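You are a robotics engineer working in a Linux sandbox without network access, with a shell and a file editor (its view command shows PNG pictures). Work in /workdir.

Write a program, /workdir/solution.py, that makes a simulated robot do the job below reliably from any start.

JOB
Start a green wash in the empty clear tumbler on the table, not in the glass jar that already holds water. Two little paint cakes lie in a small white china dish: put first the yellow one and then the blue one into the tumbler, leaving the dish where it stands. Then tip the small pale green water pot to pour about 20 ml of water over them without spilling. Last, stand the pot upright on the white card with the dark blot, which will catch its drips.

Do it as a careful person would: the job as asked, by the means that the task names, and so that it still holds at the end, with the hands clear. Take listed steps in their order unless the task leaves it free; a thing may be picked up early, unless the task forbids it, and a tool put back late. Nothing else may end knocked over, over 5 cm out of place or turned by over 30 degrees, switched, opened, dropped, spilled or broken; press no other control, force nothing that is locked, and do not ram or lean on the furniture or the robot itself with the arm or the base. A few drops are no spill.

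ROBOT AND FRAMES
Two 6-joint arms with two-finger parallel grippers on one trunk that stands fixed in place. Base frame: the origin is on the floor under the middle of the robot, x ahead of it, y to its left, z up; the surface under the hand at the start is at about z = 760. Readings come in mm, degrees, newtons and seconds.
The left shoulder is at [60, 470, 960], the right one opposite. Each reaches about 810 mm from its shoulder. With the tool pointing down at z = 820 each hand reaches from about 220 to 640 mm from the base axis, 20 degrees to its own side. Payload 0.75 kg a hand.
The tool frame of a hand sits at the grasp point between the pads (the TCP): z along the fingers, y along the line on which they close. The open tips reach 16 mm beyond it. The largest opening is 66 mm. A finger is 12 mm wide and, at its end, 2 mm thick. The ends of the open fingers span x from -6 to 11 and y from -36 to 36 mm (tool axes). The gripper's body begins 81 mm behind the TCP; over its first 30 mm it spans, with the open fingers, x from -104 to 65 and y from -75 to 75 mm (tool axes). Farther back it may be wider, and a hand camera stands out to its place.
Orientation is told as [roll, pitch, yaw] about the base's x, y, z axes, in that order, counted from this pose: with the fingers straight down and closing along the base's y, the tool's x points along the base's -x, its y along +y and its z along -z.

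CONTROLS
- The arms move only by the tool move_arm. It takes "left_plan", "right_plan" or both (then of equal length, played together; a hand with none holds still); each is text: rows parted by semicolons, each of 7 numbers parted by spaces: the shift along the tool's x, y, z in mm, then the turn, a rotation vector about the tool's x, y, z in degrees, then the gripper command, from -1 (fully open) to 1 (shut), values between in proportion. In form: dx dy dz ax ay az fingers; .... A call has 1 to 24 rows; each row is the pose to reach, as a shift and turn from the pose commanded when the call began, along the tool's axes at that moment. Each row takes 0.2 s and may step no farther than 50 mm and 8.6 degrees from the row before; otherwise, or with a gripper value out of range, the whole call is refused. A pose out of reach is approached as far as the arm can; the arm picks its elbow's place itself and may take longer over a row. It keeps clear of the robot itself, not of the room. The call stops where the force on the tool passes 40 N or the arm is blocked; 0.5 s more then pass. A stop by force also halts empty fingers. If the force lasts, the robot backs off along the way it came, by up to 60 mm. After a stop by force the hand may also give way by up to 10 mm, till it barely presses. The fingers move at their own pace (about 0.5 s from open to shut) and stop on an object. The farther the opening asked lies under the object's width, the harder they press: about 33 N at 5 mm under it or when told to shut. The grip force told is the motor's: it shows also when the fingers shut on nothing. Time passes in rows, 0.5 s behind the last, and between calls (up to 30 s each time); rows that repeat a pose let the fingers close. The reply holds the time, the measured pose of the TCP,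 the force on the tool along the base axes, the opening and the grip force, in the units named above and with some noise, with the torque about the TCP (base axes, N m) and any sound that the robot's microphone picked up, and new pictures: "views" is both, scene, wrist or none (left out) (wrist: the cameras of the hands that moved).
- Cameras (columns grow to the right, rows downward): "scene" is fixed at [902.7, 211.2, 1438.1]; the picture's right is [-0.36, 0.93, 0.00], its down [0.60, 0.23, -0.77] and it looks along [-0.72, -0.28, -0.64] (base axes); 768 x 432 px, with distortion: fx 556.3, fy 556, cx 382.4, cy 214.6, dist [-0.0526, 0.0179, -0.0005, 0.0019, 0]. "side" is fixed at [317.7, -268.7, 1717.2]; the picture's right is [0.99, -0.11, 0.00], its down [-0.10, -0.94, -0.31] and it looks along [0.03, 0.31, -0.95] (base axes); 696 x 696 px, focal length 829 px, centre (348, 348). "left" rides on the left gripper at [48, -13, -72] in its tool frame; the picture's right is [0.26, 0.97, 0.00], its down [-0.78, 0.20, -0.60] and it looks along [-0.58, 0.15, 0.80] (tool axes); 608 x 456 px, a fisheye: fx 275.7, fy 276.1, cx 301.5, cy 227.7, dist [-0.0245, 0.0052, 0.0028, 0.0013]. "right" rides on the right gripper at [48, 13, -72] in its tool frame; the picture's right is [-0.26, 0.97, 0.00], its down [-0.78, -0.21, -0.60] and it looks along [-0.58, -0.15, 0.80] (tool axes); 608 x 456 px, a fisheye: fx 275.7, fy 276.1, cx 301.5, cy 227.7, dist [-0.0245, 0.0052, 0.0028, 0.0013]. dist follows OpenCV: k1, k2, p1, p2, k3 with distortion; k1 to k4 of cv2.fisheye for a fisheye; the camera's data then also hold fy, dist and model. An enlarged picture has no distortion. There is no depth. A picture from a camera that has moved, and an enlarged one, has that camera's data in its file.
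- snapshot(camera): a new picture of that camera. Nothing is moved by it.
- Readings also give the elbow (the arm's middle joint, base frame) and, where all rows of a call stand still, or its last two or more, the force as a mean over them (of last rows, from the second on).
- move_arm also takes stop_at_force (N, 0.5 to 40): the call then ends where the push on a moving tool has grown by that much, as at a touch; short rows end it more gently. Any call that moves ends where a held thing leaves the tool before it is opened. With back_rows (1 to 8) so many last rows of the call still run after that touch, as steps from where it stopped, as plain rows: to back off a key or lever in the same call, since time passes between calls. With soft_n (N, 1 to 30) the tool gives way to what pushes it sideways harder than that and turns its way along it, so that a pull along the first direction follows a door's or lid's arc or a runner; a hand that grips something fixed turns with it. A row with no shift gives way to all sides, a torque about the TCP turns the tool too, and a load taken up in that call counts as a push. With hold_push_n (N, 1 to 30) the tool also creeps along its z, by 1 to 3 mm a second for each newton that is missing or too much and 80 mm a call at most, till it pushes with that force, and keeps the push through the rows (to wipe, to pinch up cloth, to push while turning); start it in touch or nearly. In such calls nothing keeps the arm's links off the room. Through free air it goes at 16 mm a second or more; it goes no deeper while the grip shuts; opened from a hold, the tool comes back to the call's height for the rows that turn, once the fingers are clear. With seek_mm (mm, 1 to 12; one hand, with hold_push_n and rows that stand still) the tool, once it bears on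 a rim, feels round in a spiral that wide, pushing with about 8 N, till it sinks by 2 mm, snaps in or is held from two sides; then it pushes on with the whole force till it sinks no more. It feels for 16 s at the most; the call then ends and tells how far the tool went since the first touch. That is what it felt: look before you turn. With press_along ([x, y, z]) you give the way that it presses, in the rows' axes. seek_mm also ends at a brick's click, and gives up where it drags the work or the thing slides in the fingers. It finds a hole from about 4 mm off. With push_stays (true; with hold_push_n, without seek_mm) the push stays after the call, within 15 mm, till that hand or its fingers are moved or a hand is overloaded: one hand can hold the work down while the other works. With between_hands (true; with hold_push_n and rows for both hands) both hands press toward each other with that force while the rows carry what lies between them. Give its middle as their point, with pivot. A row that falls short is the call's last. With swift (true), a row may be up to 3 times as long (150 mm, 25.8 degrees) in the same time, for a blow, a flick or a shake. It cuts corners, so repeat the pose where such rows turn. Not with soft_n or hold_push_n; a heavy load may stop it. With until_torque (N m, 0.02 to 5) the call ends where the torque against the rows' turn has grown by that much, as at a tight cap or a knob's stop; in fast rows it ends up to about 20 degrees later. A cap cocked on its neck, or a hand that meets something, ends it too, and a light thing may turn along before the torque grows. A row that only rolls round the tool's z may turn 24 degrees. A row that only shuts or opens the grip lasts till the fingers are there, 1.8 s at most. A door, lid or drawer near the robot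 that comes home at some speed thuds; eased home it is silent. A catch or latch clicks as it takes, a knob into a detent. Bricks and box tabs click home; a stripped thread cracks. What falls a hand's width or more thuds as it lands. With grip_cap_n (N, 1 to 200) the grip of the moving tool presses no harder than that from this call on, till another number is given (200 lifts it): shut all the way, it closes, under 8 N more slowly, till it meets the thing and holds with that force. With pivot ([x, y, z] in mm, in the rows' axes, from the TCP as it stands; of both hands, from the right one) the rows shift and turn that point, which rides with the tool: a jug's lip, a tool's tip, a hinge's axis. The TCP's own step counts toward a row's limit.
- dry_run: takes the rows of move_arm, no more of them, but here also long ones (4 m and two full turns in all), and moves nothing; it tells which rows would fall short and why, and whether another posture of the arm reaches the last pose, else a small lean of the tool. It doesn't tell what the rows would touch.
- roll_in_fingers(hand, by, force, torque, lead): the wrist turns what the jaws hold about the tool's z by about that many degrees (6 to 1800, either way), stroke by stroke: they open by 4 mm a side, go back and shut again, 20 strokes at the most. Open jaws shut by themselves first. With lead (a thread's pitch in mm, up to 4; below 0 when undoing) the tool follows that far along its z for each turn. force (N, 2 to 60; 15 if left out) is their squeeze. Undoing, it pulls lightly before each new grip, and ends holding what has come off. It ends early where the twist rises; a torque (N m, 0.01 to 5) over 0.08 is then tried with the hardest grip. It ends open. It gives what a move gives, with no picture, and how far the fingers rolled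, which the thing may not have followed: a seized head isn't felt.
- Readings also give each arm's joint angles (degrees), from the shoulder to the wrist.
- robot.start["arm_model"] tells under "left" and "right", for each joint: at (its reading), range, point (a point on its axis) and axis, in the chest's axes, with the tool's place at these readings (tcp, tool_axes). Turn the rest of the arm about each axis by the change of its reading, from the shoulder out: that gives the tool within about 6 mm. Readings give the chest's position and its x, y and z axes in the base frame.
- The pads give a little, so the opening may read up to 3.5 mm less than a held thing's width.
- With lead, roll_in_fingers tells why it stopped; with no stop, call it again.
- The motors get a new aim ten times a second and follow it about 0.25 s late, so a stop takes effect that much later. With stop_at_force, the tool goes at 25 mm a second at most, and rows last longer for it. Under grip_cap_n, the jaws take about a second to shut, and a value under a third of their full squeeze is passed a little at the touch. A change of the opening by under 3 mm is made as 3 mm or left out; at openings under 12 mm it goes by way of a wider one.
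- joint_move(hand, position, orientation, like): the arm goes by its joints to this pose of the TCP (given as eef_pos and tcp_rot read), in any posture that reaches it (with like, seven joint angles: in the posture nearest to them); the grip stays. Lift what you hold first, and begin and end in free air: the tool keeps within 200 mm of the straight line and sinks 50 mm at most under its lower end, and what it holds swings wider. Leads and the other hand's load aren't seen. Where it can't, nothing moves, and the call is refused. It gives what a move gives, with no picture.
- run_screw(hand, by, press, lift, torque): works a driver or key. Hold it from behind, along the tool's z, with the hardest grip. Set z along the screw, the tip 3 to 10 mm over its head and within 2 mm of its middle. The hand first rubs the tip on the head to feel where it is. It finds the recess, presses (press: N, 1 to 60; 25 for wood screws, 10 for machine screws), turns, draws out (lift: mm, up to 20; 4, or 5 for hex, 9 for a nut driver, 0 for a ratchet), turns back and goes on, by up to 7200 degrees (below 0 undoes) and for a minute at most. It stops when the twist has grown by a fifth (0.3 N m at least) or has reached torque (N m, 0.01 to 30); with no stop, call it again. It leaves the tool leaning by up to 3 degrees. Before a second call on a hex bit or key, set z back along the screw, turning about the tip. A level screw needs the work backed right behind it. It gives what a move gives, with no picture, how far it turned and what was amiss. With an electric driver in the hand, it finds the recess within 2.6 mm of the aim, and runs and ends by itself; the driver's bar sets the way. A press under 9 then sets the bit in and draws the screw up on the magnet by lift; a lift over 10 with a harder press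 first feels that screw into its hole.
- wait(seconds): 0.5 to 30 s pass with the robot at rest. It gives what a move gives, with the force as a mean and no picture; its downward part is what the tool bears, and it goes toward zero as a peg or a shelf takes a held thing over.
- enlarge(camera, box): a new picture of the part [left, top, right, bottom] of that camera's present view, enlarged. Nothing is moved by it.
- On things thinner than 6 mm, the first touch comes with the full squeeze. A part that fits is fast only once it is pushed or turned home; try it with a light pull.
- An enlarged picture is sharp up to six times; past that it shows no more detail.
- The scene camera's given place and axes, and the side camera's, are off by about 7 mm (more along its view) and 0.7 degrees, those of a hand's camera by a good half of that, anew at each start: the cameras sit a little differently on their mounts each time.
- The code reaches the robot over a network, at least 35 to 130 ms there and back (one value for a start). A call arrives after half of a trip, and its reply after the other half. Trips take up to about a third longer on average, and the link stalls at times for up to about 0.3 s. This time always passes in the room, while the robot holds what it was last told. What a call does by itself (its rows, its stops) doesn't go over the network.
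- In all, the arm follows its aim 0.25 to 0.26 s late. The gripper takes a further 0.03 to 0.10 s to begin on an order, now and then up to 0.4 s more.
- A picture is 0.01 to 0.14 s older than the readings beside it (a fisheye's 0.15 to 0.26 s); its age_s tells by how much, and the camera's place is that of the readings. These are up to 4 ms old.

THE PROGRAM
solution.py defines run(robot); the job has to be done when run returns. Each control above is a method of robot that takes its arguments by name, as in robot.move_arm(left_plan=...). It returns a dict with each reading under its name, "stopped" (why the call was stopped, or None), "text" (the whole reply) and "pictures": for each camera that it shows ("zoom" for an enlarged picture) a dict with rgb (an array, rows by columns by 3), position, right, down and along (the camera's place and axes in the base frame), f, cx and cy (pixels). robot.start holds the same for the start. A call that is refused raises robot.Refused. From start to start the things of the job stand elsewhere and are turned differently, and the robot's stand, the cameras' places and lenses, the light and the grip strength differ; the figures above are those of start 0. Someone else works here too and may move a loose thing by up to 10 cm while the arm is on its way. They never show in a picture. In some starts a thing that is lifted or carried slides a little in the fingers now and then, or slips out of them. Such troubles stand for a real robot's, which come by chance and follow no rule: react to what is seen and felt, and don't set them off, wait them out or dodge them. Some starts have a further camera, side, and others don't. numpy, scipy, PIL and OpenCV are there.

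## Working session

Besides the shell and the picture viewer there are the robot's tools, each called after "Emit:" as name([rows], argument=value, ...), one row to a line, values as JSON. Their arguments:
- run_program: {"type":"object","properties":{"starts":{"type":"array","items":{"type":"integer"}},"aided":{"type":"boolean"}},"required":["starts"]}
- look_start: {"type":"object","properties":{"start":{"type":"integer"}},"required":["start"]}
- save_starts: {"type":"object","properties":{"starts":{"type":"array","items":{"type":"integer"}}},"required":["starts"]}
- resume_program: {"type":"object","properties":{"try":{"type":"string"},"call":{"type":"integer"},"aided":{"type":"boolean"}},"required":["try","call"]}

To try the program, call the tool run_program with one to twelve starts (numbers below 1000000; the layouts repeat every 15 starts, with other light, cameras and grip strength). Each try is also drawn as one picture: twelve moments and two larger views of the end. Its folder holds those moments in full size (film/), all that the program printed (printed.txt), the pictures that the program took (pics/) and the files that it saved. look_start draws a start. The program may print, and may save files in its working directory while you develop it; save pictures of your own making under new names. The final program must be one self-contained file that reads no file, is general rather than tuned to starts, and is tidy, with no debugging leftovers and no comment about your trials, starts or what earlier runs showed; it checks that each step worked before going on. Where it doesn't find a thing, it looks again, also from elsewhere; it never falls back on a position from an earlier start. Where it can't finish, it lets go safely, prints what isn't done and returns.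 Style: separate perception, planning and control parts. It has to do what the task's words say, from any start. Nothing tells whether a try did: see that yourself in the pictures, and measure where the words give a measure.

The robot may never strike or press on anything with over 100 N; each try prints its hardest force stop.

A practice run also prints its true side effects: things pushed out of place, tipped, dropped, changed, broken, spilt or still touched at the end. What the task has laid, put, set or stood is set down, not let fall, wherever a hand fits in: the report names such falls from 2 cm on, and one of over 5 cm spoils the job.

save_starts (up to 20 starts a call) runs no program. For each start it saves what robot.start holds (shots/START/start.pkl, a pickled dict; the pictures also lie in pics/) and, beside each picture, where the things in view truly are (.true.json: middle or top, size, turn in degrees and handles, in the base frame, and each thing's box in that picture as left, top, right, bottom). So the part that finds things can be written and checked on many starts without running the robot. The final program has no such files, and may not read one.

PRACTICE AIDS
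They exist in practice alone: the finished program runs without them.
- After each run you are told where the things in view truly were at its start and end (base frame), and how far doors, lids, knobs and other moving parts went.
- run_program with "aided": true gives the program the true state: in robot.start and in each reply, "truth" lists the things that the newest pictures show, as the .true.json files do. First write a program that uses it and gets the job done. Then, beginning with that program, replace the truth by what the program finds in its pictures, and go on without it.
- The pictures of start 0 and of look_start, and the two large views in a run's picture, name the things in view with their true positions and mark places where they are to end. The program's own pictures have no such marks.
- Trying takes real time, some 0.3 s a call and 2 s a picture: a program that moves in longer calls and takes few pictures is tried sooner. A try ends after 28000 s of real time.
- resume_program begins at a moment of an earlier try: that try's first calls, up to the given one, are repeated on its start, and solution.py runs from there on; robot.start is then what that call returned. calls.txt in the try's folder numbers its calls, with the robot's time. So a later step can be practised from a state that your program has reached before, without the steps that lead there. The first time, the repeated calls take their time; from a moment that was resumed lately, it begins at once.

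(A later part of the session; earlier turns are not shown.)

```bash
cd /workdir && cat src/a_geom.py src/b_view.py src/c_edge.py
```

```text
"""Start a green wash: two paint cakes into the tumbler, 20 ml of water over them, pot onto the card.

Parts: geometry, perception (table map, things, water level), planning (arm model,
grasps, release, pour), control (soft-jointed arms) and the job itself.
Units are millimetres and degrees; poses are 4 x 4 matrices in the base frame.
"""
import copy
import itertools

import cv2
import numpy as np
from scipy.optimize import least_squares
from scipy.spatial.transform import Rotation

# ======================================================================================
# Geometry
# ======================================================================================

TABLE_Z = 760.0
UP = np.array([0.0, 0.0, 1.0])
TOOL_DOWN = np.diag([-1.0, 1.0, -1.0])


class Trouble(Exception):
    """A step of the job cannot be done."""


class Unseen(Trouble):
    """A thing is not made out where it was looked for."""

    def __init__(self, name):
        super().__init__(f"the {name} is not made out")
        self.name = name


def unit(v):
    v = np.asarray(v, float)
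    return v / (np.linalg.norm(v, axis=-1, keepdims=True) + 1e-12)


def softened(errors, scale):
    """Errors for a least-squares fit, in which those far over the scale count for little."""
    return scale * np.sign(errors) * np.sqrt(np.log1p((errors / scale) ** 2))


def turn(vector):
    """Rotation matrix of a rotation vector in degrees."""
    return cv2.Rodrigues(np.radians(np.asarray(vector, float)))[0]


def turn_of(matrix):
    """Rotation vector in degrees of a rotation matrix."""
    return np.degrees(Rotation.from_matrix(matrix).as_rotvec())


def pose(position, matrix=np.eye(3)):
    out = np.eye(4)
    out[:3, :3], out[:3, 3] = matrix, position
    return out


def inverse(t):
    return pose(-t[:3, :3].T @ t[:3, 3], t[:3, :3].T)


def apply(t, points):
    return np.asarray(points) @ t[:3, :3].T + t[:3, 3]


def nudged(t, change):
    """The pose shifted by change[:3] and turned in place by change[3:], along base axes."""
    return pose(t[:3, 3] + change[:3], turn(change[3:]) @ t[:3, :3])


def shifted(t, shift):
    return pose(t[:3, 3] + shift, t[:3, :3])


def blend(a, b, part):
    return pose(a[:3, 3] + part * (b[:3, 3] - a[:3, 3]),
                a[:3, :3] @ turn(part * turn_of(a[:3, :3].T @ b[:3, :3])))


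def pose_gap(a, b):
    """Distance and angle between two poses."""
    return np.linalg.norm(a[:3, 3] - b[:3, 3]), np.linalg.norm(turn_of(a[:3, :3].T @ b[:3, :3]))


def nearest_rotation(matrix):
    u, _, vt = np.linalg.svd(np.asarray(matrix, float))
    return u @ vt


def heading(azimuth):
    a = np.radians(azimuth)
    return np.array([np.cos(a), np.sin(a), 0.0])


def azimuth_of(v):
    return np.degrees(np.arctan2(v[1], v[0]))


def angle_between(a, b):
    return np.degrees(np.arccos(np.clip(unit(a) @ unit(b), -1, 1)))


def swing_to(a, b):
    """The least rotation that turns one direction into another."""
    return turn(unit(np.cross(a, b)) * angle_between(a, b))


def slanted(azimuth, slant, spin=0.0):
    """Tool axes: fingers down, leaning out toward the azimuth, spun about themselves."""
    return turn(UP * azimuth) @ turn([0, -slant, 0]) @ TOOL_DOWN @ turn(UP * spin)


def circle(radius, z=0.0, count=72):
    a = np.arange(count) * 2 * np.pi / count
    return np.c_[radius * np.cos(a), radius * np.sin(a), np.full(count, z)]


def on_table(xy, height=0.0):
    return np.array([xy[0], xy[1], TABLE_Z + height])


# ======================================================================================
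# Perception: cameras and the map of the table
# ======================================================================================

WOOD = np.array([175.0, 130.0, 90.0])


def blur(image, sigma):
    return cv2.GaussianBlur(np.asarray(image, np.float32), (0, 0), sigma)


def sample(image, pixels):
    """Bilinear values of an image at pixels given as an array [rows, columns, 2]."""
    return cv2.remap(image, np.asarray(pixels, np.float32), None, cv2.INTER_LINEAR,
                     borderMode=cv2.BORDER_REPLICATE)


class View:
    """A picture with its lens and the pose of its camera, as told and as corrected."""

    def __init__(self, picture):
        self.rgb = np.asarray(picture["rgb"])
        axes = nearest_rotation(np.array([picture["right"], picture["down"], picture["along"]]).T)
        self.told = pose(picture["position"], axes)
        self.pose = self.told.copy()
        self.focal = np.array([picture["f"], picture.get("fy", picture["f"])], float)
        self.model = picture.get("model")
        self.centre = np.array([picture["cx"], picture["cy"]], float) - 0.5
        self.dist = np.asarray(picture.get("dist", np.zeros(5)), float)
        self.size = np.array(self.rgb.shape[1::-1])
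        self.gain = np.ones(3)
        self.hidden = None

    @property
    def eye(self):
        return self.pose[:3, 3]

    def _spread(self, angle):
        k, a2 = self.dist, angle * angle
        return 1 + a2 * (k[0] + a2 * (k[1] + a2 * (k[2] + a2 * k[3])))

    def project_local(self, points):
        """Pixels of points given in the camera's own axes."""
        x, y, z = np.moveaxis(points, -1, 0)
        if self.model == "fisheye":
            r = np.hypot(x, y) + 1e-9
            angle = np.minimum(np.arctan2(r, z), 1.8)
            scale = angle * self._spread(angle) / r
            a, b = x * scale, y * scale
        else:
            z = np.maximum(z, 1e-3)
            a, b = x / z, y / z
            if self.model == "radial":
                k, r2 = self.dist, np.minimum(a * a + b * b, 2.0)
                g = 1 + r2 * (k[0] + r2 * (k[1] + r2 * k[4]))
                a, b = (a * g + 2 * k[2] * a * b + k[3] * (r2 + 2 * a * a),
                        b * g + k[2] * (r2 + 2 * b * b) + 2 * k[3] * a * b)
        return np.stack([a, b], -1) * self.focal + self.centre

    def project(self, points):
        return self.project_local((np.asarray(points) - self.eye) @ self.pose[:3, :3])

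    def rays(self, pixels):
        """Unit directions in the base frame of a list of pixels."""
        flat = (np.asarray(pixels, float).reshape(-1, 2) - self.centre) / self.focal
        if self.model == "fisheye":
            r = np.linalg.norm(flat, axis=1) + 1e-12
            angle = r
            for _ in range(8):
                angle = r / self._spread(angle)
            local = np.c_[flat * (np.sin(angle) / r)[:, None], np.cos(angle)]
        else:
            if self.model == "radial":
                flat = cv2.undistortPoints(flat[:, None], np.eye(3), self.dist)[:, 0]
            local = unit(np.c_[flat, np.ones(len(flat))])
        return local @ self.pose[:3, :3].T

    def on_plane(self, pixels, z):
        rays = self.rays(pixels)
        return self.eye + rays * ((z - self.eye[2]) / np.minimum(rays[:, 2], -1e-3))[:, None]

    def shows(self, pixels, margin=2):
        """Which pixels lie inside the picture and aren't covered by the camera's own hand."""
        ok = np.all((pixels >= margin) & (pixels <= self.size - 1 - margin), axis=-1)
        if self.model == "fisheye":
            ok &= np.linalg.norm(pixels - self.centre, axis=-1) < 0.48 * self.size[0]
        if self.hidden is not None:
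            at = np.clip(np.round(pixels), 0, self.size - 1).astype(int)
            ok &= ~self.hidden[at[..., 1], at[..., 0]]
        return ok

    def mm_per_pixel(self, point):
        return np.linalg.norm(np.asarray(point) - self.eye, axis=-1) / self.focal[0]

    def colours(self, sigma=0.7):
        """The picture with its colour cast and brightness evened out."""
        return blur(self.rgb, sigma) * self.gain.astype(np.float32)

    def balance(self):
        """Takes the wood of the table as the reference for colour."""
        pixels = self.project(TOP.grid(TABLE_Z)[100:500:8, 200:-200:8])
        seen = sample(self.rgb, pixels)[self.shows(pixels)].astype(float)
        wood = seen[(seen[:, 0] > 45) & (seen[:, 0] > 1.25 * seen[:, 2]) & (seen[:, 0] > 1.08 * seen[:, 1])]
        if len(wood) > 50:
            self.gain = WOOD / np.median(wood, axis=0)


class Sheet:
    """A level grid of points over the table, on which pictures are laid out flat."""

    def __init__(self, low, high, step=1.0):
        self.low, self.step = np.array(low, float), step
        self.shape = tuple(np.round((np.array(high) - self.low) / step).astype(int))
        self.xy = self.low + step * np.stack(np.indices(self.shape), -1)

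    def away(self, xy):
        return np.linalg.norm(self.xy - xy, axis=-1)

    def peak(self, values):
        return self.xy.reshape(-1, 2)[values.argmax()]

    def grid(self, z):
        return np.concatenate([self.xy, np.full(self.shape + (1,), z)], -1)

    def lay(self, view, image, z):
        """The image seen on the plane at height z, and where it is seen at all."""
        pixels = view.project(self.grid(z))
        return sample(image, pixels), view.shows(pixels)


TOP = Sheet([150, -560], [850, 700])
PATCH = 24


def grain(view):
    """The wood grain that a view shows, laid flat, and a weight for each point of it."""
    r, g, b = np.moveaxis(view.colours(2), -1, 0)
    wood = ((r > 50) & (r > 1.25 * b) & (r > 1.05 * g)).astype(np.uint8)
    wood = cv2.morphologyEx(wood, cv2.MORPH_CLOSE, np.ones((5, 5)))
    flat, seen = TOP.lay(view, np.dstack([view.rgb.mean(2), wood]).astype(np.float32), TABLE_Z)
    away = np.linalg.norm(TOP.grid(TABLE_Z) - view.eye, axis=-1)
    coarse = away ** 2 / (view.focal[0] * max(view.eye[2] - TABLE_Z, 1.0))
    seen &= (flat[..., 1] > 0.5) & (coarse < (3.5 if view.model == "fisheye" else 9.0))
    valid = cv2.erode(seen.astype(np.uint8), np.ones((5, 5))).astype(np.float32)
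    grey = np.log(flat[..., 0] + 10) * valid
    near, wide = blur(valid, 1.2) + 1e-4, blur(valid, 5) + 1e-4
    detail = (blur(grey, 1.2) / near - blur(grey, 5) / wide) * valid
    detail /= np.sqrt(blur(detail ** 2, 5) / wide + 1e-4)
    return detail, (valid / np.maximum(coarse, 0.8) ** 2).astype(np.float32)


def match_grain(first, second, search, step):
    """Pairs of table points (in the first, in the second) that show the same grain."""
    cover = [cv2.blur((g[1] > 0).astype(np.float32), (2 * PATCH, 2 * PATCH))[::step, ::step]
             for g in (first, second)]
    reach = PATCH + search
    a, b = np.pad(first[0], PATCH), np.pad(second[0], reach)
    pairs = []
    for i, j in np.argwhere((cover[0] > 0.8) & (cover[1] > 0.7)) * step:
        score = cv2.matchTemplate(b[i:i + 2 * reach + 1, j:j + 2 * reach + 1],
                                  a[i:i + 2 * PATCH + 1, j:j + 2 * PATCH + 1], cv2.TM_CCOEFF_NORMED)
        _, best, _, (v, u) = cv2.minMaxLoc(score)
        if best > 0.35 and 0 < min(u, v) and max(u, v) < 2 * search:
            pairs.append([i, j, i - search + u + peak_offset(score[u - 1:u + 2, v]),
                          j - search + v + peak_offset(score[u, v - 1:v + 2])])
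    pairs = np.array(pairs).reshape(-1, 4)
    return pairs[:, :2] + TOP.low, pairs[:, 2:] + TOP.low


def peak_offset(three):
    """Where the top of a parabola through three values lies, from the middle one."""
    before, middle, after = three
    return (after - before) / (2 * (2 * middle - before - after) + 1e-9)


def rays_to(camera, xy):
    return unit((np.c_[xy, np.full(len(xy), TABLE_Z)] - camera[:3, 3]) @ camera[:3, :3])


def table_hits(cameras, rays):
    """Where rays (in camera axes) meet the table; one camera for all rays, or one for each."""
    rays = np.einsum("...ij,...j->...i", cameras[..., :3, :3], rays)
    return cameras[..., :2, 3] + rays[:, :2] * ((TABLE_Z - cameras[..., 2, 3]) / rays[:, 2])[:, None]


class TableMap:
    """The grain of the table top. A camera that sees some of it can be located on it."""

    def __init__(self, views=()):
        self.total = np.zeros(TOP.shape, np.float32)
        self.weight = np.zeros(TOP.shape, np.float32)
        for view in views:
            self.add(view)

    def add(self, view):
        detail, weight = grain(view)
        self.total += detail * weight
        self.weight += weight

    def rescale(self, xy, factor):
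        """Stretches the map about a point of the table."""
        warp = np.c_[factor * np.eye(2), (1 - factor) * (xy - TOP.low)[::-1]]
        self.total, self.weight = (cv2.warpAffine(layer, warp, TOP.shape[::-1]) for layer in (self.total, self.weight))

    def locate(self, view, search=30, tolerance=1.0):
        """Corrects the view's pose. Returns whether the grain settled it."""
        known = (self.total / (self.weight + 1e-6), self.weight)
        guess, change = view.pose, np.zeros(6)
        slack = np.array([15, 15, 15, 5, 5, 5.0])
        for reach, step in ((search, 20), (7, 24), (4, 16)):
            here, there = match_grain(grain(view), known, reach, step)
            if len(here) >= 10 and reach == search:
                agree = cv2.findHomography(here, there, cv2.RANSAC, 2.5)[1][:, 0] > 0
                here, there = here[agree], there[agree]
            if len(here) < 10:
                view.pose = guess
                return False
            rays = rays_to(view.pose, here)
            fit = least_squares(
                lambda x: np.r_[(table_hits(nudged(guess, x), rays) - there).ravel(), x / slack],
                change, loss="cauchy", f_scale=tolerance / 2)
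            change = fit.x
            view.pose = nudged(guess, change)
        good = np.linalg.norm(fit.fun[:-6].reshape(-1, 2), axis=1) < tolerance
        spread = np.sqrt(np.diag(np.linalg.inv(fit.jac.T @ fit.jac)))
        view.info = (len(good), int(good.sum()), spread[:3].max().round(2), spread[3:].max().round(2))
        if good.sum() >= 25 and good.mean() > 0.5 and spread[3:].max() < 1.0:
            return True
        view.pose = guess
        return False


def adjust_views(views, by_hand):
    """Moves the cameras till all views agree on the grain. One hand's views share most of their error."""
    owner = [next((n for n, own in enumerate(by_hand) if view in own), None) for view in views]
    shared = 9 * len(by_hand)
    slack = np.r_[np.tile([5, 5, 5, 5, 5, 5, 3, 3, 3], len(by_hand)),
                  np.ravel([[8] * 3 + [0.7] * 3 if n is None else [1.2] * 3 + [0.5] * 3 for n in owner])]
    told_height = np.mean([view.told[2, 3] for view in views]) - TABLE_Z

    def cameras(x):
        out = []
        for view, n, own in zip(views, owner, x[shared:].reshape(-1, 6)):
            common = np.zeros(9) if n is None else x[9 * n:9 * n + 9]
            out.append(nudged(shifted(view.told @ pose(common[3:6], turn(common[6:])), common[:3]), own))
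        return np.array(out)

    x = np.zeros(len(slack))
    for search, softness in ((10, 3.0), (4, 0.5)):
        grains, links = [grain(view) for view in views], []
        for i, j in zip(*np.triu_indices(len(views), 1)):
            here, there = match_grain(grains[i], grains[j], search, 40)
            links.append(np.c_[np.tile([i, j], (len(here), 1)),
                               rays_to(views[i].pose, here), rays_to(views[j].pose, there)])
        links = np.vstack(links)
        first, second = links[:, :2].astype(int).T

        def misfit(x):
            at = cameras(x)
            gaps = (table_hits(at[first], links[:, 2:5]) - table_hits(at[second], links[:, 5:])).ravel()
            gaps *= told_height / (at[:, 2, 3].mean() - TABLE_Z)
            return np.r_[2 * softened(gaps, softness), x / slack]

        x = least_squares(misfit, x, x_scale=slack, max_nfev=20).x
        for view, camera in zip(views, cameras(x)):
            view.pose = camera


def map_table(fixed, by_hand):
    """Returns the map made of the fixed cameras' and the hands' views, and the views that fit it."""
    views = fixed + [view for own in by_hand for view in own]
    for seed in views:
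        placed, draft = [seed], TableMap([seed])
        for view in views * 2:
            if view not in placed and draft.locate(view, search=70, tolerance=3.0):
                draft.add(view)
                placed.append(view)
        if len(placed) >= 3:
            adjust_views(placed, by_hand)
            return TableMap(placed), placed
    raise Trouble("the cameras' views of the table could not be matched")


# ======================================================================================
# Perception: edges, and the hand's own fingers
# ======================================================================================

TIP_Z = 16.0
FULL_GAP = 66.0
TIP_MIDDLE = np.array([3.5, 0.0, TIP_Z])


def normals_of(curve):
    """Unit normals of a closed curve of pixels, pointing outward."""
    along = unit(np.roll(curve, -1, 0) - np.roll(curve, 1, 0))
    normals = np.c_[along[:, 1], -along[:, 0]]
    return normals * np.sign(np.sum(normals * (curve - curve.mean(0))))


def profiles(image, points, normals, reach):
    """The image along each normal, every half pixel, and the offsets of these samples."""
    offsets = np.arange(-np.ceil(reach) - 1, np.ceil(reach) + 1.1, 0.5)
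    return sample(image, points[:, None] + offsets[:, None] * normals[:, None]), offsets


def strongest(response, offsets):
    """Offset and height of the top of each row."""
    rows, top = np.arange(len(response)), 1 + response[:, 1:-1].argmax(1)
    fine = np.clip(peak_offset([response[rows, top + k] for k in (-1, 0, 1)]), -1, 1)
    return offsets[top] + 0.5 * fine, response[rows, top]


def find_steps(image, points, normals, reach):
    """Where along each normal the image rises most steeply: the pixels and the rise per pixel."""
    values, offsets = profiles(image, points, normals, reach)
    offset, rise = strongest(values[:, 2:] - values[:, :-2], offsets[1:-1])
    return points + offset[:, None] * normals, rise


def finger_corners(gap, back):
    """Corners of the cross sections of the finger on the +y side, at distances back from its end.

    Shape [distances, 4, 3] in the tool frame: -x inside, +x inside, +x outside, -x outside.
    """
    d = np.asarray(back, float)
    low, high = -1.2 - 0.39 * np.minimum(d, 66), 8.2 + 0.205 * d + np.clip(d - 50, 0, 9)
    inside, outside = gap / 2 + 0.105 * d, gap / 2 + np.minimum(1.8 + 0.46 * d, 25.0)
    return np.stack([np.c_[x, y, TIP_Z - d] for x, y in
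                     ((low, inside), (high, inside), (high, outside), (low, outside))], 1)


def fingertip_outline(gap):
    """Points along the fingertips' outline as the hand camera sees it, and the way that it runs."""
    corners = finger_corners(gap, np.linspace(0, 24, 9))
    end = corners[0, 0] + np.linspace(0.2, 0.8, 5)[:, None] * (corners[0, 1] - corners[0, 0])
    edges = corners[:0:-1, 0], end, corners[1:, 2]
    points = np.vstack(edges)
    along = np.vstack([np.gradient(edge, axis=0) for edge in edges])
    mirror = np.array([1, -1, 1])
    return np.vstack([points, points * mirror]), np.vstack([along, -along * mirror])


def calibrate_mount(views, mount):
    """The hand camera's true pose in the tool frame, from its views of the open fingers."""
    grey = blur(np.mean([view.rgb.mean(2) for view in views], axis=0), 0.6)
    points, along = fingertip_outline(FULL_GAP)

    def outline(shift):
        return views[0].project_local((points - shift - mount[:3, 3]) @ mount[:3, :3])

    along = unit(outline(-0.01 * along) - outline(0))
    normals = np.c_[along[:, 1], -along[:, 0]]
    trials = (np.indices((19, 19, 19)).reshape(3, -1).T - 9) * 1.5
    pixels, level = outline(trials[:, None]), np.log(grey + 15)
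    contrast = np.minimum(sample(level, pixels + 2 * normals) - sample(level, pixels - 2 * normals), 1.0)
    shift = trials[contrast.sum(1).argmax()]
    for reach in (5, 2):
        found, _ = find_steps(grey, outline(shift), normals, reach)
        fit = least_squares(lambda x: np.sum((outline(x) - found) * normals, 1), shift, loss="cauchy", f_scale=0.4)
        shift = fit.x
    views[0].info = np.abs(fit.fun).mean()
    if np.median(np.abs(fit.fun)) > 0.8:
        raise Trouble("the fingers were not made out in the hand camera")
    return shifted(mount, shift)


def hand_shadow(view, tool, gap):
    """Mask of the pixels that the fingers and the gripper's body cover in a hand camera's view."""
    sections = finger_corners(gap, np.arange(0, 81, 5))
    pieces = [np.vstack(pair) * side for pair in zip(sections, sections[1:]) for side in ([1, 1, 1], [1, -1, 1])]
    pieces += [np.array([[x, y + dy, z] for x, z in ((-15, -62), (-90, -62), (-15, -78)) for dy in (0, 10)])
               for y in range(-80, 80, 10)]
    return shadow(view, tool, pieces)


def shadow(view, frame, pieces):
    """Mask of the pixels covered by convex pieces, each given by points in the frame."""
    mask = np.zeros(view.rgb.shape[:2], np.uint8)
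    for piece in pieces:
        local = apply(inverse(view.pose) @ frame, piece)
        if local[:, 2].min() > 1:
            pixels = np.clip(view.project_local(local), -5000, 5000)
            cv2.fillConvexPoly(mask, cv2.convexHull(np.round(pixels).astype(np.int32)), 1)
    width = 2 * int(0.008 * view.focal[0]) + 1
    return cv2.dilate(mask, np.ones((width, width))) > 0
```

```bash
cd /workdir && cat src/d_things.py src/e_cake.py
```

```text
# ======================================================================================
# Perception: where the things stand
# ======================================================================================

DISH_RADIUS, DISH_HEIGHT = 37.0, 24.6
TUMBLER_RADIUS, TUMBLER_HEIGHT = 38.7, 91.0
CARD_SIZE, CARD_THICKNESS = np.array([127.0, 89.0]), 1.3


def ramp(values, zero, one):
    return np.clip((values - zero) / (one - zero), 0, 1)


def tints(view, sigma=0.7):
    """For each pixel: green against red, blue against green (both as logarithms) and brightness."""
    r, g, b = np.moveaxis(view.colours(sigma) + 4, -1, 0)
    return np.log(g / r), np.log(b / g), np.maximum(g, b)


def whiteness(view):
    green, blue, light = tints(view)
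    return (ramp(green, -0.22, -0.14) * ramp(green, 0.07, 0.02) * ramp(blue, -0.28, -0.19)
            * ramp(blue, 0.25, 0.15) * ramp(light, 90, 120))


def paint(view, colour):
    """How much each pixel looks like the yellow or the blue cake."""
    green, blue, light = tints(view)
    if colour == "yellow":
        return ramp(blue, -0.6, -1.0) * ramp(green, -0.32, -0.22) * ramp(light, 70, 120)
    return ramp(blue, 0.15, 0.4) * ramp(green, 0.05, 0.2) * ramp(light, 45, 85)


def annulus(inner, outer):
    size = int(outer) + 2
    away = np.hypot(*(np.indices((2 * size + 1,) * 2) - size))
    weights = ramp(away, inner - 0.5, inner + 0.5) * ramp(away, outer + 0.5, outer - 0.5)
    return (weights / weights.sum()).astype(np.float32)


def mean_over(flat, seen, kernel):
    """Mean of a laid-out image under the kernel, and the share of the kernel that is seen."""
    share = cv2.filter2D(seen.astype(np.float32), -1, kernel, borderType=cv2.BORDER_CONSTANT)
    total = cv2.filter2D((flat * seen).astype(np.float32), -1, kernel, borderType=cv2.BORDER_CONSTANT)
    return total / np.maximum(share, 0.05), share


def dish_score(view, sheet):
    """A white disc at the rim's height with no white round it, the more so with the cakes in it."""
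    white, seen = sheet.lay(view, whiteness(view), TABLE_Z + DISH_HEIGHT)
    rim, share = mean_over(white, seen, annulus(27, 35))
    cakes = [mean_over(sheet.lay(view, paint(view, colour), TABLE_Z + 15)[0], seen, annulus(0, 28))[0]
             for colour in ("yellow", "blue")]
    return (rim - mean_over(white, seen, annulus(40, 50))[0]) * (1 + 0.25 * ramp(np.array(cakes), 0, 0.04).sum(0)), share


def tumbler_score(view, sheet):
    """A thin dark ring at the rim's height."""
    grey, seen = sheet.lay(view, np.log(view.rgb.mean(2, dtype=np.float32) + 10), TABLE_Z + TUMBLER_HEIGHT)
    line = ramp(cv2.morphologyEx(blur(grey, 0.8), cv2.MORPH_BLACKHAT, np.ones((7, 7))), 0.1, 0.4)
    ring, share = mean_over(line, seen, annulus(TUMBLER_RADIUS - 1.5, TUMBLER_RADIUS + 1.5))
    beside = [mean_over(line, seen, annulus(TUMBLER_RADIUS + d - 2, TUMBLER_RADIUS + d + 2))[0] for d in (-7, 7)]
    return ring - np.maximum(*beside), share


def pot_score(view, sheet):
    """Neither wood nor paper wherever the pot's body would be but round it, and pale green glaze at the mouth."""
    green, blue, light = tints(view)
    cool = ramp(green, -0.12, -0.04) * ramp(green, 0.35, 0.25) * ramp(blue, 0.3, 0.15) * (1 - whiteness(view))
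    pale = ramp(green, -0.04, 0.02) * ramp(green - blue, 0.07, 0.14) * ramp(light, 50, 80)
    body, share = np.mean([mean_over(*sheet.lay(view, cool, TABLE_Z + height), annulus(0, radius))
                           for height, radius in ((8, 20), (27, 22), (52, 19))], axis=0)
    around = mean_over(*sheet.lay(view, cool, TABLE_Z + 27), annulus(32, 50))[0]
    glaze = mean_over(*sheet.lay(view, pale, TABLE_Z + 52), annulus(0, 24))[0]
    return (body - around) * ramp(glaze, 0.04, 0.2), share


def card_score(view, sheet):
    """A dark spot amid white."""
    white, seen = sheet.lay(view, whiteness(view), TABLE_Z + 1)
    light, _ = sheet.lay(view, tints(view)[2], TABLE_Z + 1)
    paper, share = mean_over(white, seen, annulus(30, 42))
    blot = mean_over(ramp(light, 130, 90) * (1 - white), seen, annulus(0, 22))[0]
    return ramp(paper, 0.5, 1.0) * ramp(blot, 0.0, 0.3), share


def cake_score(colour, view, sheet):
    """A small patch of a cake's colour."""
    flat, seen = sheet.lay(view, paint(view, colour), TABLE_Z + 10)
    patch, share = mean_over(flat, seen, annulus(0, 8))
    return patch - 2 * mean_over(flat, seen, annulus(19, 27))[0], share


def bare_score(view, sheet):
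    """Nothing but wood."""
    green, blue, light = tints(view, 1.5)
    wood = ramp(green, -0.12, -0.2) * ramp(blue, -0.12, -0.2) * ramp(blue, -0.9, -0.7) * ramp(light, 25, 45)
    return mean_over(*sheet.lay(view, wood, TABLE_Z), annulus(0, 28))


def score_maps(views, score, sheet):
    """Each view's score at each place of the sheet, and the share of the thing that it would see there."""
    return np.swapaxes([score(view, sheet) for view in views], 0, 1)


def best_scores(views, score, sheet):
    """At each place of the sheet, the best score among the views that see the place well."""
    values, shares = score_maps(views, score, sheet)
    return np.max(values * ramp(shares, 0.5, 0.9), axis=0)


def white_edge(view, pixels, normals, reach):
    """Where white china gives way to wood: the pixels, which of them are clear, and which could be."""
    colours = view.colours()
    found, rise = find_steps(colours[..., 0] - 1.9 * colours[..., 2], pixels, normals, reach)
    return found, rise > 8, view.shows(pixels)


def dark_line(view, pixels, normals, reach):
    """The middle of a dark line about 2 mm wide: the pixels, which of them are clear, and which could be."""
    half = max(1.0, 1.2 / view.mm_per_pixel(view.on_plane(pixels[:1], TABLE_Z + TUMBLER_HEIGHT)[0]))
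    grey = blur(np.log(view.colours().mean(2) + 10), 0.7 * half)
    aside = int(round(4 * half))
    values, offsets = profiles(grey, pixels, normals, reach + aside / 2)
    ground = np.minimum(values[:, :-2 * aside], values[:, 2 * aside:])
    offset, depth = strongest(ground - values[:, aside:-aside], offsets[aside:-aside])
    return pixels + offset[:, None] * normals, depth > 0.08, view.shows(pixels) & (ground.max(1) > np.log(65))


def fit_rim(view, edge, xy, radius, height):
    """A level circle near xy: its centre, its radius as seen, and the share of its visible part that is borne out."""
    xy = np.array(xy, float)
    for reach in (8, 3, 1.5):
        pixels = view.project(circle(radius, count=120) + on_table(xy, height))
        pixel = view.mm_per_pixel(on_table(xy, height))
        found, clear, shown = edge(view, pixels, normals_of(pixels), max(2, reach / pixel))
        points = view.on_plane(found, TABLE_Z + height)[clear & shown, :2]
        if len(points) < 15:
            return xy, radius, 0.0
        fit = least_squares(lambda c: np.linalg.norm(points - c, axis=1) - radius, xy,
                            loss="cauchy", f_scale=reach / 6)
        xy = fit.x
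    return xy, radius + np.median(fit.fun), np.sum(np.abs(fit.fun) < max(0.8, pixel)) / max(shown.sum(), 45)


def fit_card(views, near):
    """The card's middle near a point, its turn, and how clearly the views show its edges there."""
    sheet = Sheet(near - 130, near + 130, step=2.0)
    laid = [sheet.lay(view, whiteness(view), TABLE_Z + CARD_THICKNESS) for view in views]
    white = np.max([flat * seen for flat, seen in laid], axis=0)
    seen = np.any([seen for _, seen in laid], axis=0)
    close = sheet.away(near) < 35
    around = np.stack(np.indices((91, 91)), -1) * 2.0 - 90
    fits = []
    for angle in range(0, 180, 3):
        beyond = np.max(np.abs(around @ turn(UP * angle)[:2, :2]) - CARD_SIZE / 2, axis=-1)
        bands = [(np.abs(beyond - middle) < 4).astype(np.float32) for middle in (-4, 4)]
        (inner, share), (outer, _) = (mean_over(white, seen, band / band.sum()) for band in bands)
        score = (inner - outer) * ramp(share, 0.1, 0.4) * close
        fits.append((sheet.peak(score), angle, score.max()))
    return max(fits, key=lambda fit: fit[2])


# ======================================================================================
# Perception: the paint cakes
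# ======================================================================================

CAKE_HALF = np.array([12.0, 8.0, 4.0])
CAKE_CORNERS = (np.indices((2, 2, 2)).reshape(3, -1).T * 2 - 1) * CAKE_HALF
LABEL_FRAME = np.array([[sx * x, sy * y, CAKE_HALF[2]] for sx in (-1, 1) for sy in (-1, 1)
                        for x, y in ((10.25, 4.9), (9.85, 5.7), (9.05, 6.1))])
OTHER_COLOUR = {"yellow": "blue", "blue": "yellow"}


def cake_mask(view, colour):
    """Pixels of a cake's own colour, without the glow that it casts on white china."""
    r, g, b = np.moveaxis(view.colours(1.0), -1, 0)
    strength, least = (g - b, 0.55) if colour == "yellow" else (b - r, 0.3)
    likely = paint(view, colour) > 0.5
    if likely.sum() < 20:
        return likely
    hue = (g > 0.7 * r) & (b < 0.6 * g) if colour == "yellow" else b > 1.2 * g
    mask = (hue & (strength > least * np.percentile(strength[likely], 80))).astype(np.uint8)
    return cv2.morphologyEx(mask, cv2.MORPH_CLOSE, np.ones((9, 9))) > 0


def thinned(pixels, most=120):
    return np.asarray(pixels[::len(pixels) // most + 1], float)


def cake_marks(view, colour, near, radius):
    """Of the largest patch of a cake's colour near a point: its outline, which of that is a
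    free edge, and the pixels of the dark frame printed on it. None if there is no such patch."""
    pixel = view.mm_per_pixel(near)
    outlines = cv2.findContours(cake_mask(view, colour).astype(np.uint8), cv2.RETR_EXTERNAL, cv2.CHAIN_APPROX_NONE)[0]
    outlines = [o for o in outlines if np.linalg.norm(o[:, 0].mean(0) - view.project(near)) * pixel < radius]
    outline = max(outlines, key=cv2.contourArea, default=None)
    if outline is None or cv2.contourArea(outline) * pixel ** 2 < 60:
        return None
    patch = cv2.fillPoly(np.zeros(view.hidden.shape, np.uint8), [outline], 1)
    inside = cv2.distanceTransform(patch, cv2.DIST_L2, 3) * pixel > 0.8
    light = view.colours(1.0)[..., 1 if colour == "yellow" else 2]
    width = 2 * int(0.8 / pixel) + 1
    dark = inside & (light < 0.75 * cv2.morphologyEx(light, cv2.MORPH_CLOSE, np.ones((width, width))))
    covers = cake_mask(view, OTHER_COLOUR[colour]) | view.hidden
    outline = thinned(outline[:, 0])
    away = sample(cv2.distanceTransform((~covers).astype(np.uint8), cv2.DIST_L2, 3), outline[None])[0]
    return outline, (away * pixel > 1.5) & view.shows(outline), thinned(np.argwhere(dark)[:, ::-1], 200)


def beyond_hull(corners, pixels):
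    """How far pixels lie outside the convex hull of some corners (below 0 inside)."""
    hull = corners[cv2.convexHull(corners.astype(np.float32), returnPoints=False)[:, 0]]
    along = unit(np.roll(hull, -1, 0) - hull)
    normals = np.c_[along[:, 1], -along[:, 0]]
    return np.max(pixels @ normals.T - np.sum(hull * normals, 1), axis=1)


def fit_cake(views, colour, near, radius=45.0):
    """The pose of a cake near a point, from two or more close views, or None.

    Its sides may be too dark to show their colour, so the outline may run anywhere between
    that of the upper face and that of the whole cake.
    """
    seen = [(view, *marks) for view in views if (marks := cake_marks(view, colour, near, radius))]
    if len(seen) < 2:
        return None

    def misfit(change, start):
        cake = nudged(start, change)
        corners = apply(cake, CAKE_CORNERS - 0.15 * np.sign(CAKE_CORNERS))
        axis = np.abs(start[2, :3]).argmax()
        upper = CAKE_CORNERS[:, axis] * start[2, axis] > 0
        gaps = []
        for view, outline, free, frame in seen:
            pixels, pixel = view.project(corners), view.mm_per_pixel(near)
            whole, face = beyond_hull(pixels, outline), beyond_hull(pixels[upper], outline)
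            gaps.append(pixel * (np.maximum(whole, 0) + free * (np.minimum(face, 0) + 0.1 * np.minimum(whole, 0))))
            gaps.append(pixel * beyond_hull(view.project(apply(cake, LABEL_FRAME)), frame))
        return np.concatenate(gaps + [change / 30])

    flat = seen[0][0].on_plane(seen[0][1], near[2])[:, :2]
    middle, sides, angle = cv2.minAreaRect(flat.astype(np.float32))
    yaw = turn(UP * (angle + 90 * (sides[0] < sides[1])))
    lies = [[0, 0, 0], [0, 0, 90], *(sign * np.array(lie) for sign in (1, -1)
                                     for lie in ([35, 0, 0], [90, 0, 0], [0, 35, 0], [0, 80, 0]))]
    starts = [pose([*middle, near[2]], yaw @ turn(lie)) for lie in lies]
    fits = [(least_squares(misfit, np.zeros(6), args=(start,), bounds=(-40, 40), loss="cauchy", f_scale=0.5,
                           max_nfev=25), start) for start in starts]
    fit, start = min(fits, key=lambda pair: pair[0].cost)
    views[0].info = np.percentile(np.abs(fit.fun[:-6]), 70)
    return nudged(start, fit.x) if np.percentile(np.abs(fit.fun[:-6]), 70) < 0.8 else None


def paint_within(view, colour, middle, radius):
    """Square millimetres of a cake's colour that a view shows on a level disc."""
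    sheet = Sheet(middle[:2] - radius, middle[:2] + radius)
    flat, seen = sheet.lay(view, paint(view, colour), middle[2])
    return np.sum(flat * seen * (sheet.away(middle[:2]) < radius))
```

```bash
cd /workdir && cat src/f_pot.py src/g_room.py
```

```text
# ======================================================================================
# Perception: the pot and its water
# ======================================================================================

POT_OUTSIDE = np.array([[16.0, 0.0], [23.8, 8.6], [24.0, 29.6], [18.0, 45.1], [21.0, 54.2]])
POT_INSIDE = np.array([[15.0, 2.5], [21.5, 9.6], [21.5, 29.0], [15.5, 44.9], [19.25, 54.9]])
POT_NECK, POT_MOUTH = POT_INSIDE[-2:]


def radius_at(profile, z):
    return np.interp(z, profile[:, 1], profile[:, 0])


POT_POINTS = np.vstack([circle(radius_at(POT_OUTSIDE, z), z, count=24) for z in (0, 4, 8.6, 19, 29.6, 37, 45, 55)])


def seen_through(eye, points, ring, margin=0.0):
    """Which points of an upright round thing are seen within one of its rings (radius, height)."""
    crossing = eye + (points - eye) * ((ring[1] - eye[2]) / (points[:, 2] - eye[2] + 1e-9))[:, None]
    return np.hypot(crossing[:, 0], crossing[:, 1]) < ring[0] - margin


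def pot_edges(view, pot):
    """Points of the pot (in its frame) that a view shows as edges, with normals toward the pot's paler side."""
    eye = apply(inverse(pot), view.eye)
    heights = np.arange(POT_OUTSIDE[0, 1], POT_OUTSIDE[-1, 1])
    body = np.c_[radius_at(POT_OUTSIDE, heights), heights]
    points, normals = [], []
    for ring in POT_OUTSIDE[[1, 2, 4]]:
        around = circle(*ring, count=90)
        beyond = circle(ring[0] + 0.4, ring[1], count=90)
        free = ~np.any([seen_through(eye, beyond, other) for other in body], axis=0)
        points.append(around[free])
        normals.append(-normals_of(view.project(apply(pot, around)))[free])
    for ring, other in ((POT_MOUTH, POT_NECK), (POT_NECK, POT_MOUTH)):
        around = circle(*ring, count=90)
        free = seen_through(eye, around, other, 0.5) & (around[:, :2] @ unit(eye[:2]) > -0.3 * ring[0])
        points.append(around[free])
        normals.append(normals_of(view.project(apply(pot, around)))[free])
    return np.vstack(points), np.vstack(normals)


def fit_pot(view, guess, seat=None):
    """The pot's pose near a guess, and the share of its visible edges that the view bears out.

    A standing pot has no seat. A held one is seen nearly along its axis, so that its tilt shows
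    poorly; but the pads keep its belly near its seat, the pose in which they took it.
    """
    colours = view.colours(1.0)
    pale = 2 * colours[..., 1] - 1.5 * colours[..., 0]
    pixel = view.mm_per_pixel(apply(guess, UP * 45))
    free = np.array([1, 1, 0, 0, 0, 0] if seat is None else [1, 1, 1, 1, 1, 0])
    belly = pose(UP * 22)

    def placed(x):
        return guess @ belly @ pose((x * free)[:3], turn((x * free)[3:])) @ inverse(belly)

    def unseated(x):
        local = np.eye(4) if seat is None else inverse(seat) @ placed(x)
        return np.array([0.4 * (local @ belly)[0, 3], 0.5 * np.degrees(local[1, 2])])

    x = np.zeros(6)
    for reach in (6, 4, 2, 1, 1):
        points, normals = pot_edges(view, placed(x))
        pixels = view.project(apply(placed(x), points))
        found, rise = find_steps(pale, pixels, normals, max(2, reach / pixel))
        shown = view.shows(pixels)
        use = shown & (rise > 4)
        if use.sum() < 30:
            return guess, 0.0

        def gaps(x):
            return pixel * np.sum((view.project(apply(placed(x), points)) - found) * normals, 1)[use]

        x = least_squares(lambda x: np.r_[softened(gaps(x), reach / 6), reach * unseated(x), x / 50], x).x
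    return placed(x), np.sum(np.abs(gaps(x)) < max(0.35, pixel)) / shown.sum()


def water_left(view, pot):
    """Millilitres in a nearly upright pot, from the water's edge on its wall, or None."""
    colours = view.colours(1.2) + 4
    greenish = np.log(colours[..., 1] / colours[..., 2])
    eye, up, pixel = apply(inverse(pot), view.eye), pot[2, :3], view.mm_per_pixel(pot[:3, 3])

    def edge(level, x=0.0, y=0.0):
        """The edge's pixels, and which of them are seen through the mouth."""
        ring = circle(radius_at(POT_INSIDE, level), level, count=120)
        ring[:, 2] -= ring[:, :2] @ up[:2] / up[2]
        ring[:, :2] += x, y
        pixels = view.project(apply(pot, ring))
        return pixels, seen_through(eye, ring, POT_MOUTH, 1) & seen_through(eye, ring, POT_NECK, 0.8) & view.shows(pixels)

    def contrast(level):
        pixels, shown = edge(level)
        aside = normals_of(pixels) * max(1.0, 0.25 / pixel)
        inner, outer = sample(greenish, np.array([pixels - aside, pixels + aside]))[:, shown]
        return np.mean(np.clip(outer - inner, -0.2, 0.2)) if shown.sum() > 10 else 0.0

    x = np.array([max(np.arange(4, 43, 0.25), key=contrast), 0.0, 0.0])
    for reach in (3, 1.5, 0.8, 0.8):
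        pixels, shown = edge(*x)
        normals = normals_of(pixels)
        found, rise = find_steps(greenish, pixels, normals, max(2, reach / pixel))
        use = shown & (rise > 0.02)
        if use.sum() < 10:
            return None
        # An arc of over a quarter turn tells its own centre, which a slight error in the pot's tilt shifts.
        centred = 0.1 if use.sum() > 36 else 5.0
        fit = least_squares(lambda x: np.r_[pixel * np.sum((edge(*x)[0] - found) * normals, 1)[use], centred * x[1:]],
                            x, loss="cauchy", f_scale=reach / 6)
        x = fit.x
    view.info = (x.round(2), int(use.sum()), int(shown.sum()), np.median(np.abs(fit.fun)).round(2))
    return water_below(x[0], tilt_of(pot)) if np.sum(np.abs(fit.fun[:-2]) < 0.25) > 0.6 * shown.sum() else None


def water_below(level, tilt=0.0):
    """Millilitres in the pot under a level surface that cuts its axis at the given height."""
    z = np.arange(POT_INSIDE[0, 1], POT_MOUTH[1], 0.1) + 0.05
    radius = radius_at(POT_INSIDE, z)
    dry = np.arccos(np.clip((level - z) / (radius * np.tan(np.radians(tilt)) + 1e-9), -1, 1))
    return np.sum(radius ** 2 * (np.pi - dry + np.sin(dry) * np.cos(dry))) * 0.1 / 1000


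def tilt_that_leaves(millilitres):
    """The tilt at which the water runs out over the neck and the lip till so much is left."""
    tilts = np.arange(88, 20, -1.0)
    left = [max(water_below(z - r * np.tan(np.radians(tilt)), tilt) for r, z in (POT_NECK, POT_MOUTH))
            for tilt in tilts]
    return np.interp(millilitres, left, tilts)



# ======================================================================================
# Perception: keeping track of the table
# ======================================================================================

WORK_AREA = Sheet([200, -380], [680, 480])
FINDERS = {"dish": (dish_score, 0.6), "tumbler": (tumbler_score, 0.22),
           "pot": (pot_score, 0.4), "card": (card_score, 0.5)}
FARTHEST_SHIFT = 130.0


class Room:
    """What is known of the table: its map, the fixed cameras' true poses and the places of the things."""

    def __init__(self, robot, by_hand):
        self.robot = robot
        fixed = {name: self.snapshot(name) for name in ("scene", "side") if name in robot.start["pictures"]}
        self.table, self.first_views = map_table(list(fixed.values()), by_hand)
        self.cameras = {name: view.pose for name, view in fixed.items() if view in self.first_views}
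        self.places = {}
        self.scaled = False

    def snapshot(self, name):
        view = View(self.robot.snapshot(camera=name)["pictures"][name])
        view.balance()
        return view

    def fixed_views(self):
        views = [self.snapshot(name) for name in self.cameras]
        for view, camera in zip(views, self.cameras.values()):
            view.pose = camera
        return views

    def find(self, views, names):
        """Looks for things wherever they are. Returns the names of those that the views don't show."""
        missing = []
        for name in names:
            score, least = FINDERS[name]
            values, shares = score_maps(views, score, WORK_AREA)
            weights = ramp(shares, 0.5, 0.9)
            mean = np.sum(values * weights, axis=0) / (weights.sum(0) + 0.3)
            if mean.max() > least:
                self.places[name] = WORK_AREA.peak(mean)
            else:
                missing.append(name)
        return missing

    def sight(self, name, views):
        """Where near its known place the views show a thing (or None), and whether it has surely been moved."""
        score, least = FINDERS[name]
        sheet = Sheet(self.places[name] - 180, self.places[name] + 180)
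        away = sheet.away(self.places[name])
        values, shares = score_maps(views, score, sheet)
        best = np.max(values * ramp(shares, 0.5, 0.9), axis=0) * (away < FARTHEST_SHIFT)
        if best.max() < least:
            return None, False
        there = np.max((values * (shares > 0.25))[:, away < 7])
        return sheet.peak(best), best.max() > max(least + 0.12, there / 0.6)

    def refresh(self, views):
        """Follows things that no view shows in their old places and some view clearly shows nearby."""
        for name in self.places:
            xy, moved = self.sight(name, views)
            if moved:
                self.places[name] = xy

    def rescale(self, view, radius):
        """Sets the map's scale by the dish, which the view shows with this radius."""
        height = view.eye[2] - TABLE_Z
        factor = height / (radius / DISH_RADIUS * (height - DISH_HEIGHT) + DISH_HEIGHT)
        if abs(factor - 1) < 0.025:
            middle = self.places["dish"]
            self.table.rescale(middle, factor)
            self.places = {name: middle + factor * (xy - middle) for name, xy in self.places.items()}
            self.cameras = {name: shifted(camera, (factor - 1) * (camera[:3, 3] - on_table(middle)))
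                            for name, camera in self.cameras.items()}
        self.scaled = True


def cake_spots(views, colour, near):
    """Places within reach of a fall from near a point that may be a cake, nearest first."""
    sheet = Sheet(near - 280, near + 280)
    best = best_scores(views, lambda view, sheet: cake_score(colour, view, sheet), sheet)
    spots = []
    while best.max() > 0.3:
        spots.append(sheet.peak(best))
        best[sheet.away(spots[-1]) < 25] = 0
    return sorted(spots, key=lambda xy: np.linalg.norm(xy - near))


def bare_spots(views, near):
    """Places round a point where the views show the bare table, nearest first."""
    sheet = Sheet(near - 180, near + 180)
    bare = best_scores(views, bare_score, sheet) > 0.93
    spots = sheet.xy[::10, ::10][(bare & (sheet.xy[..., 0] > WORK_AREA.low[0] + 120))[::10, ::10]]
    return sorted(spots, key=lambda xy: np.linalg.norm(xy - near))
```

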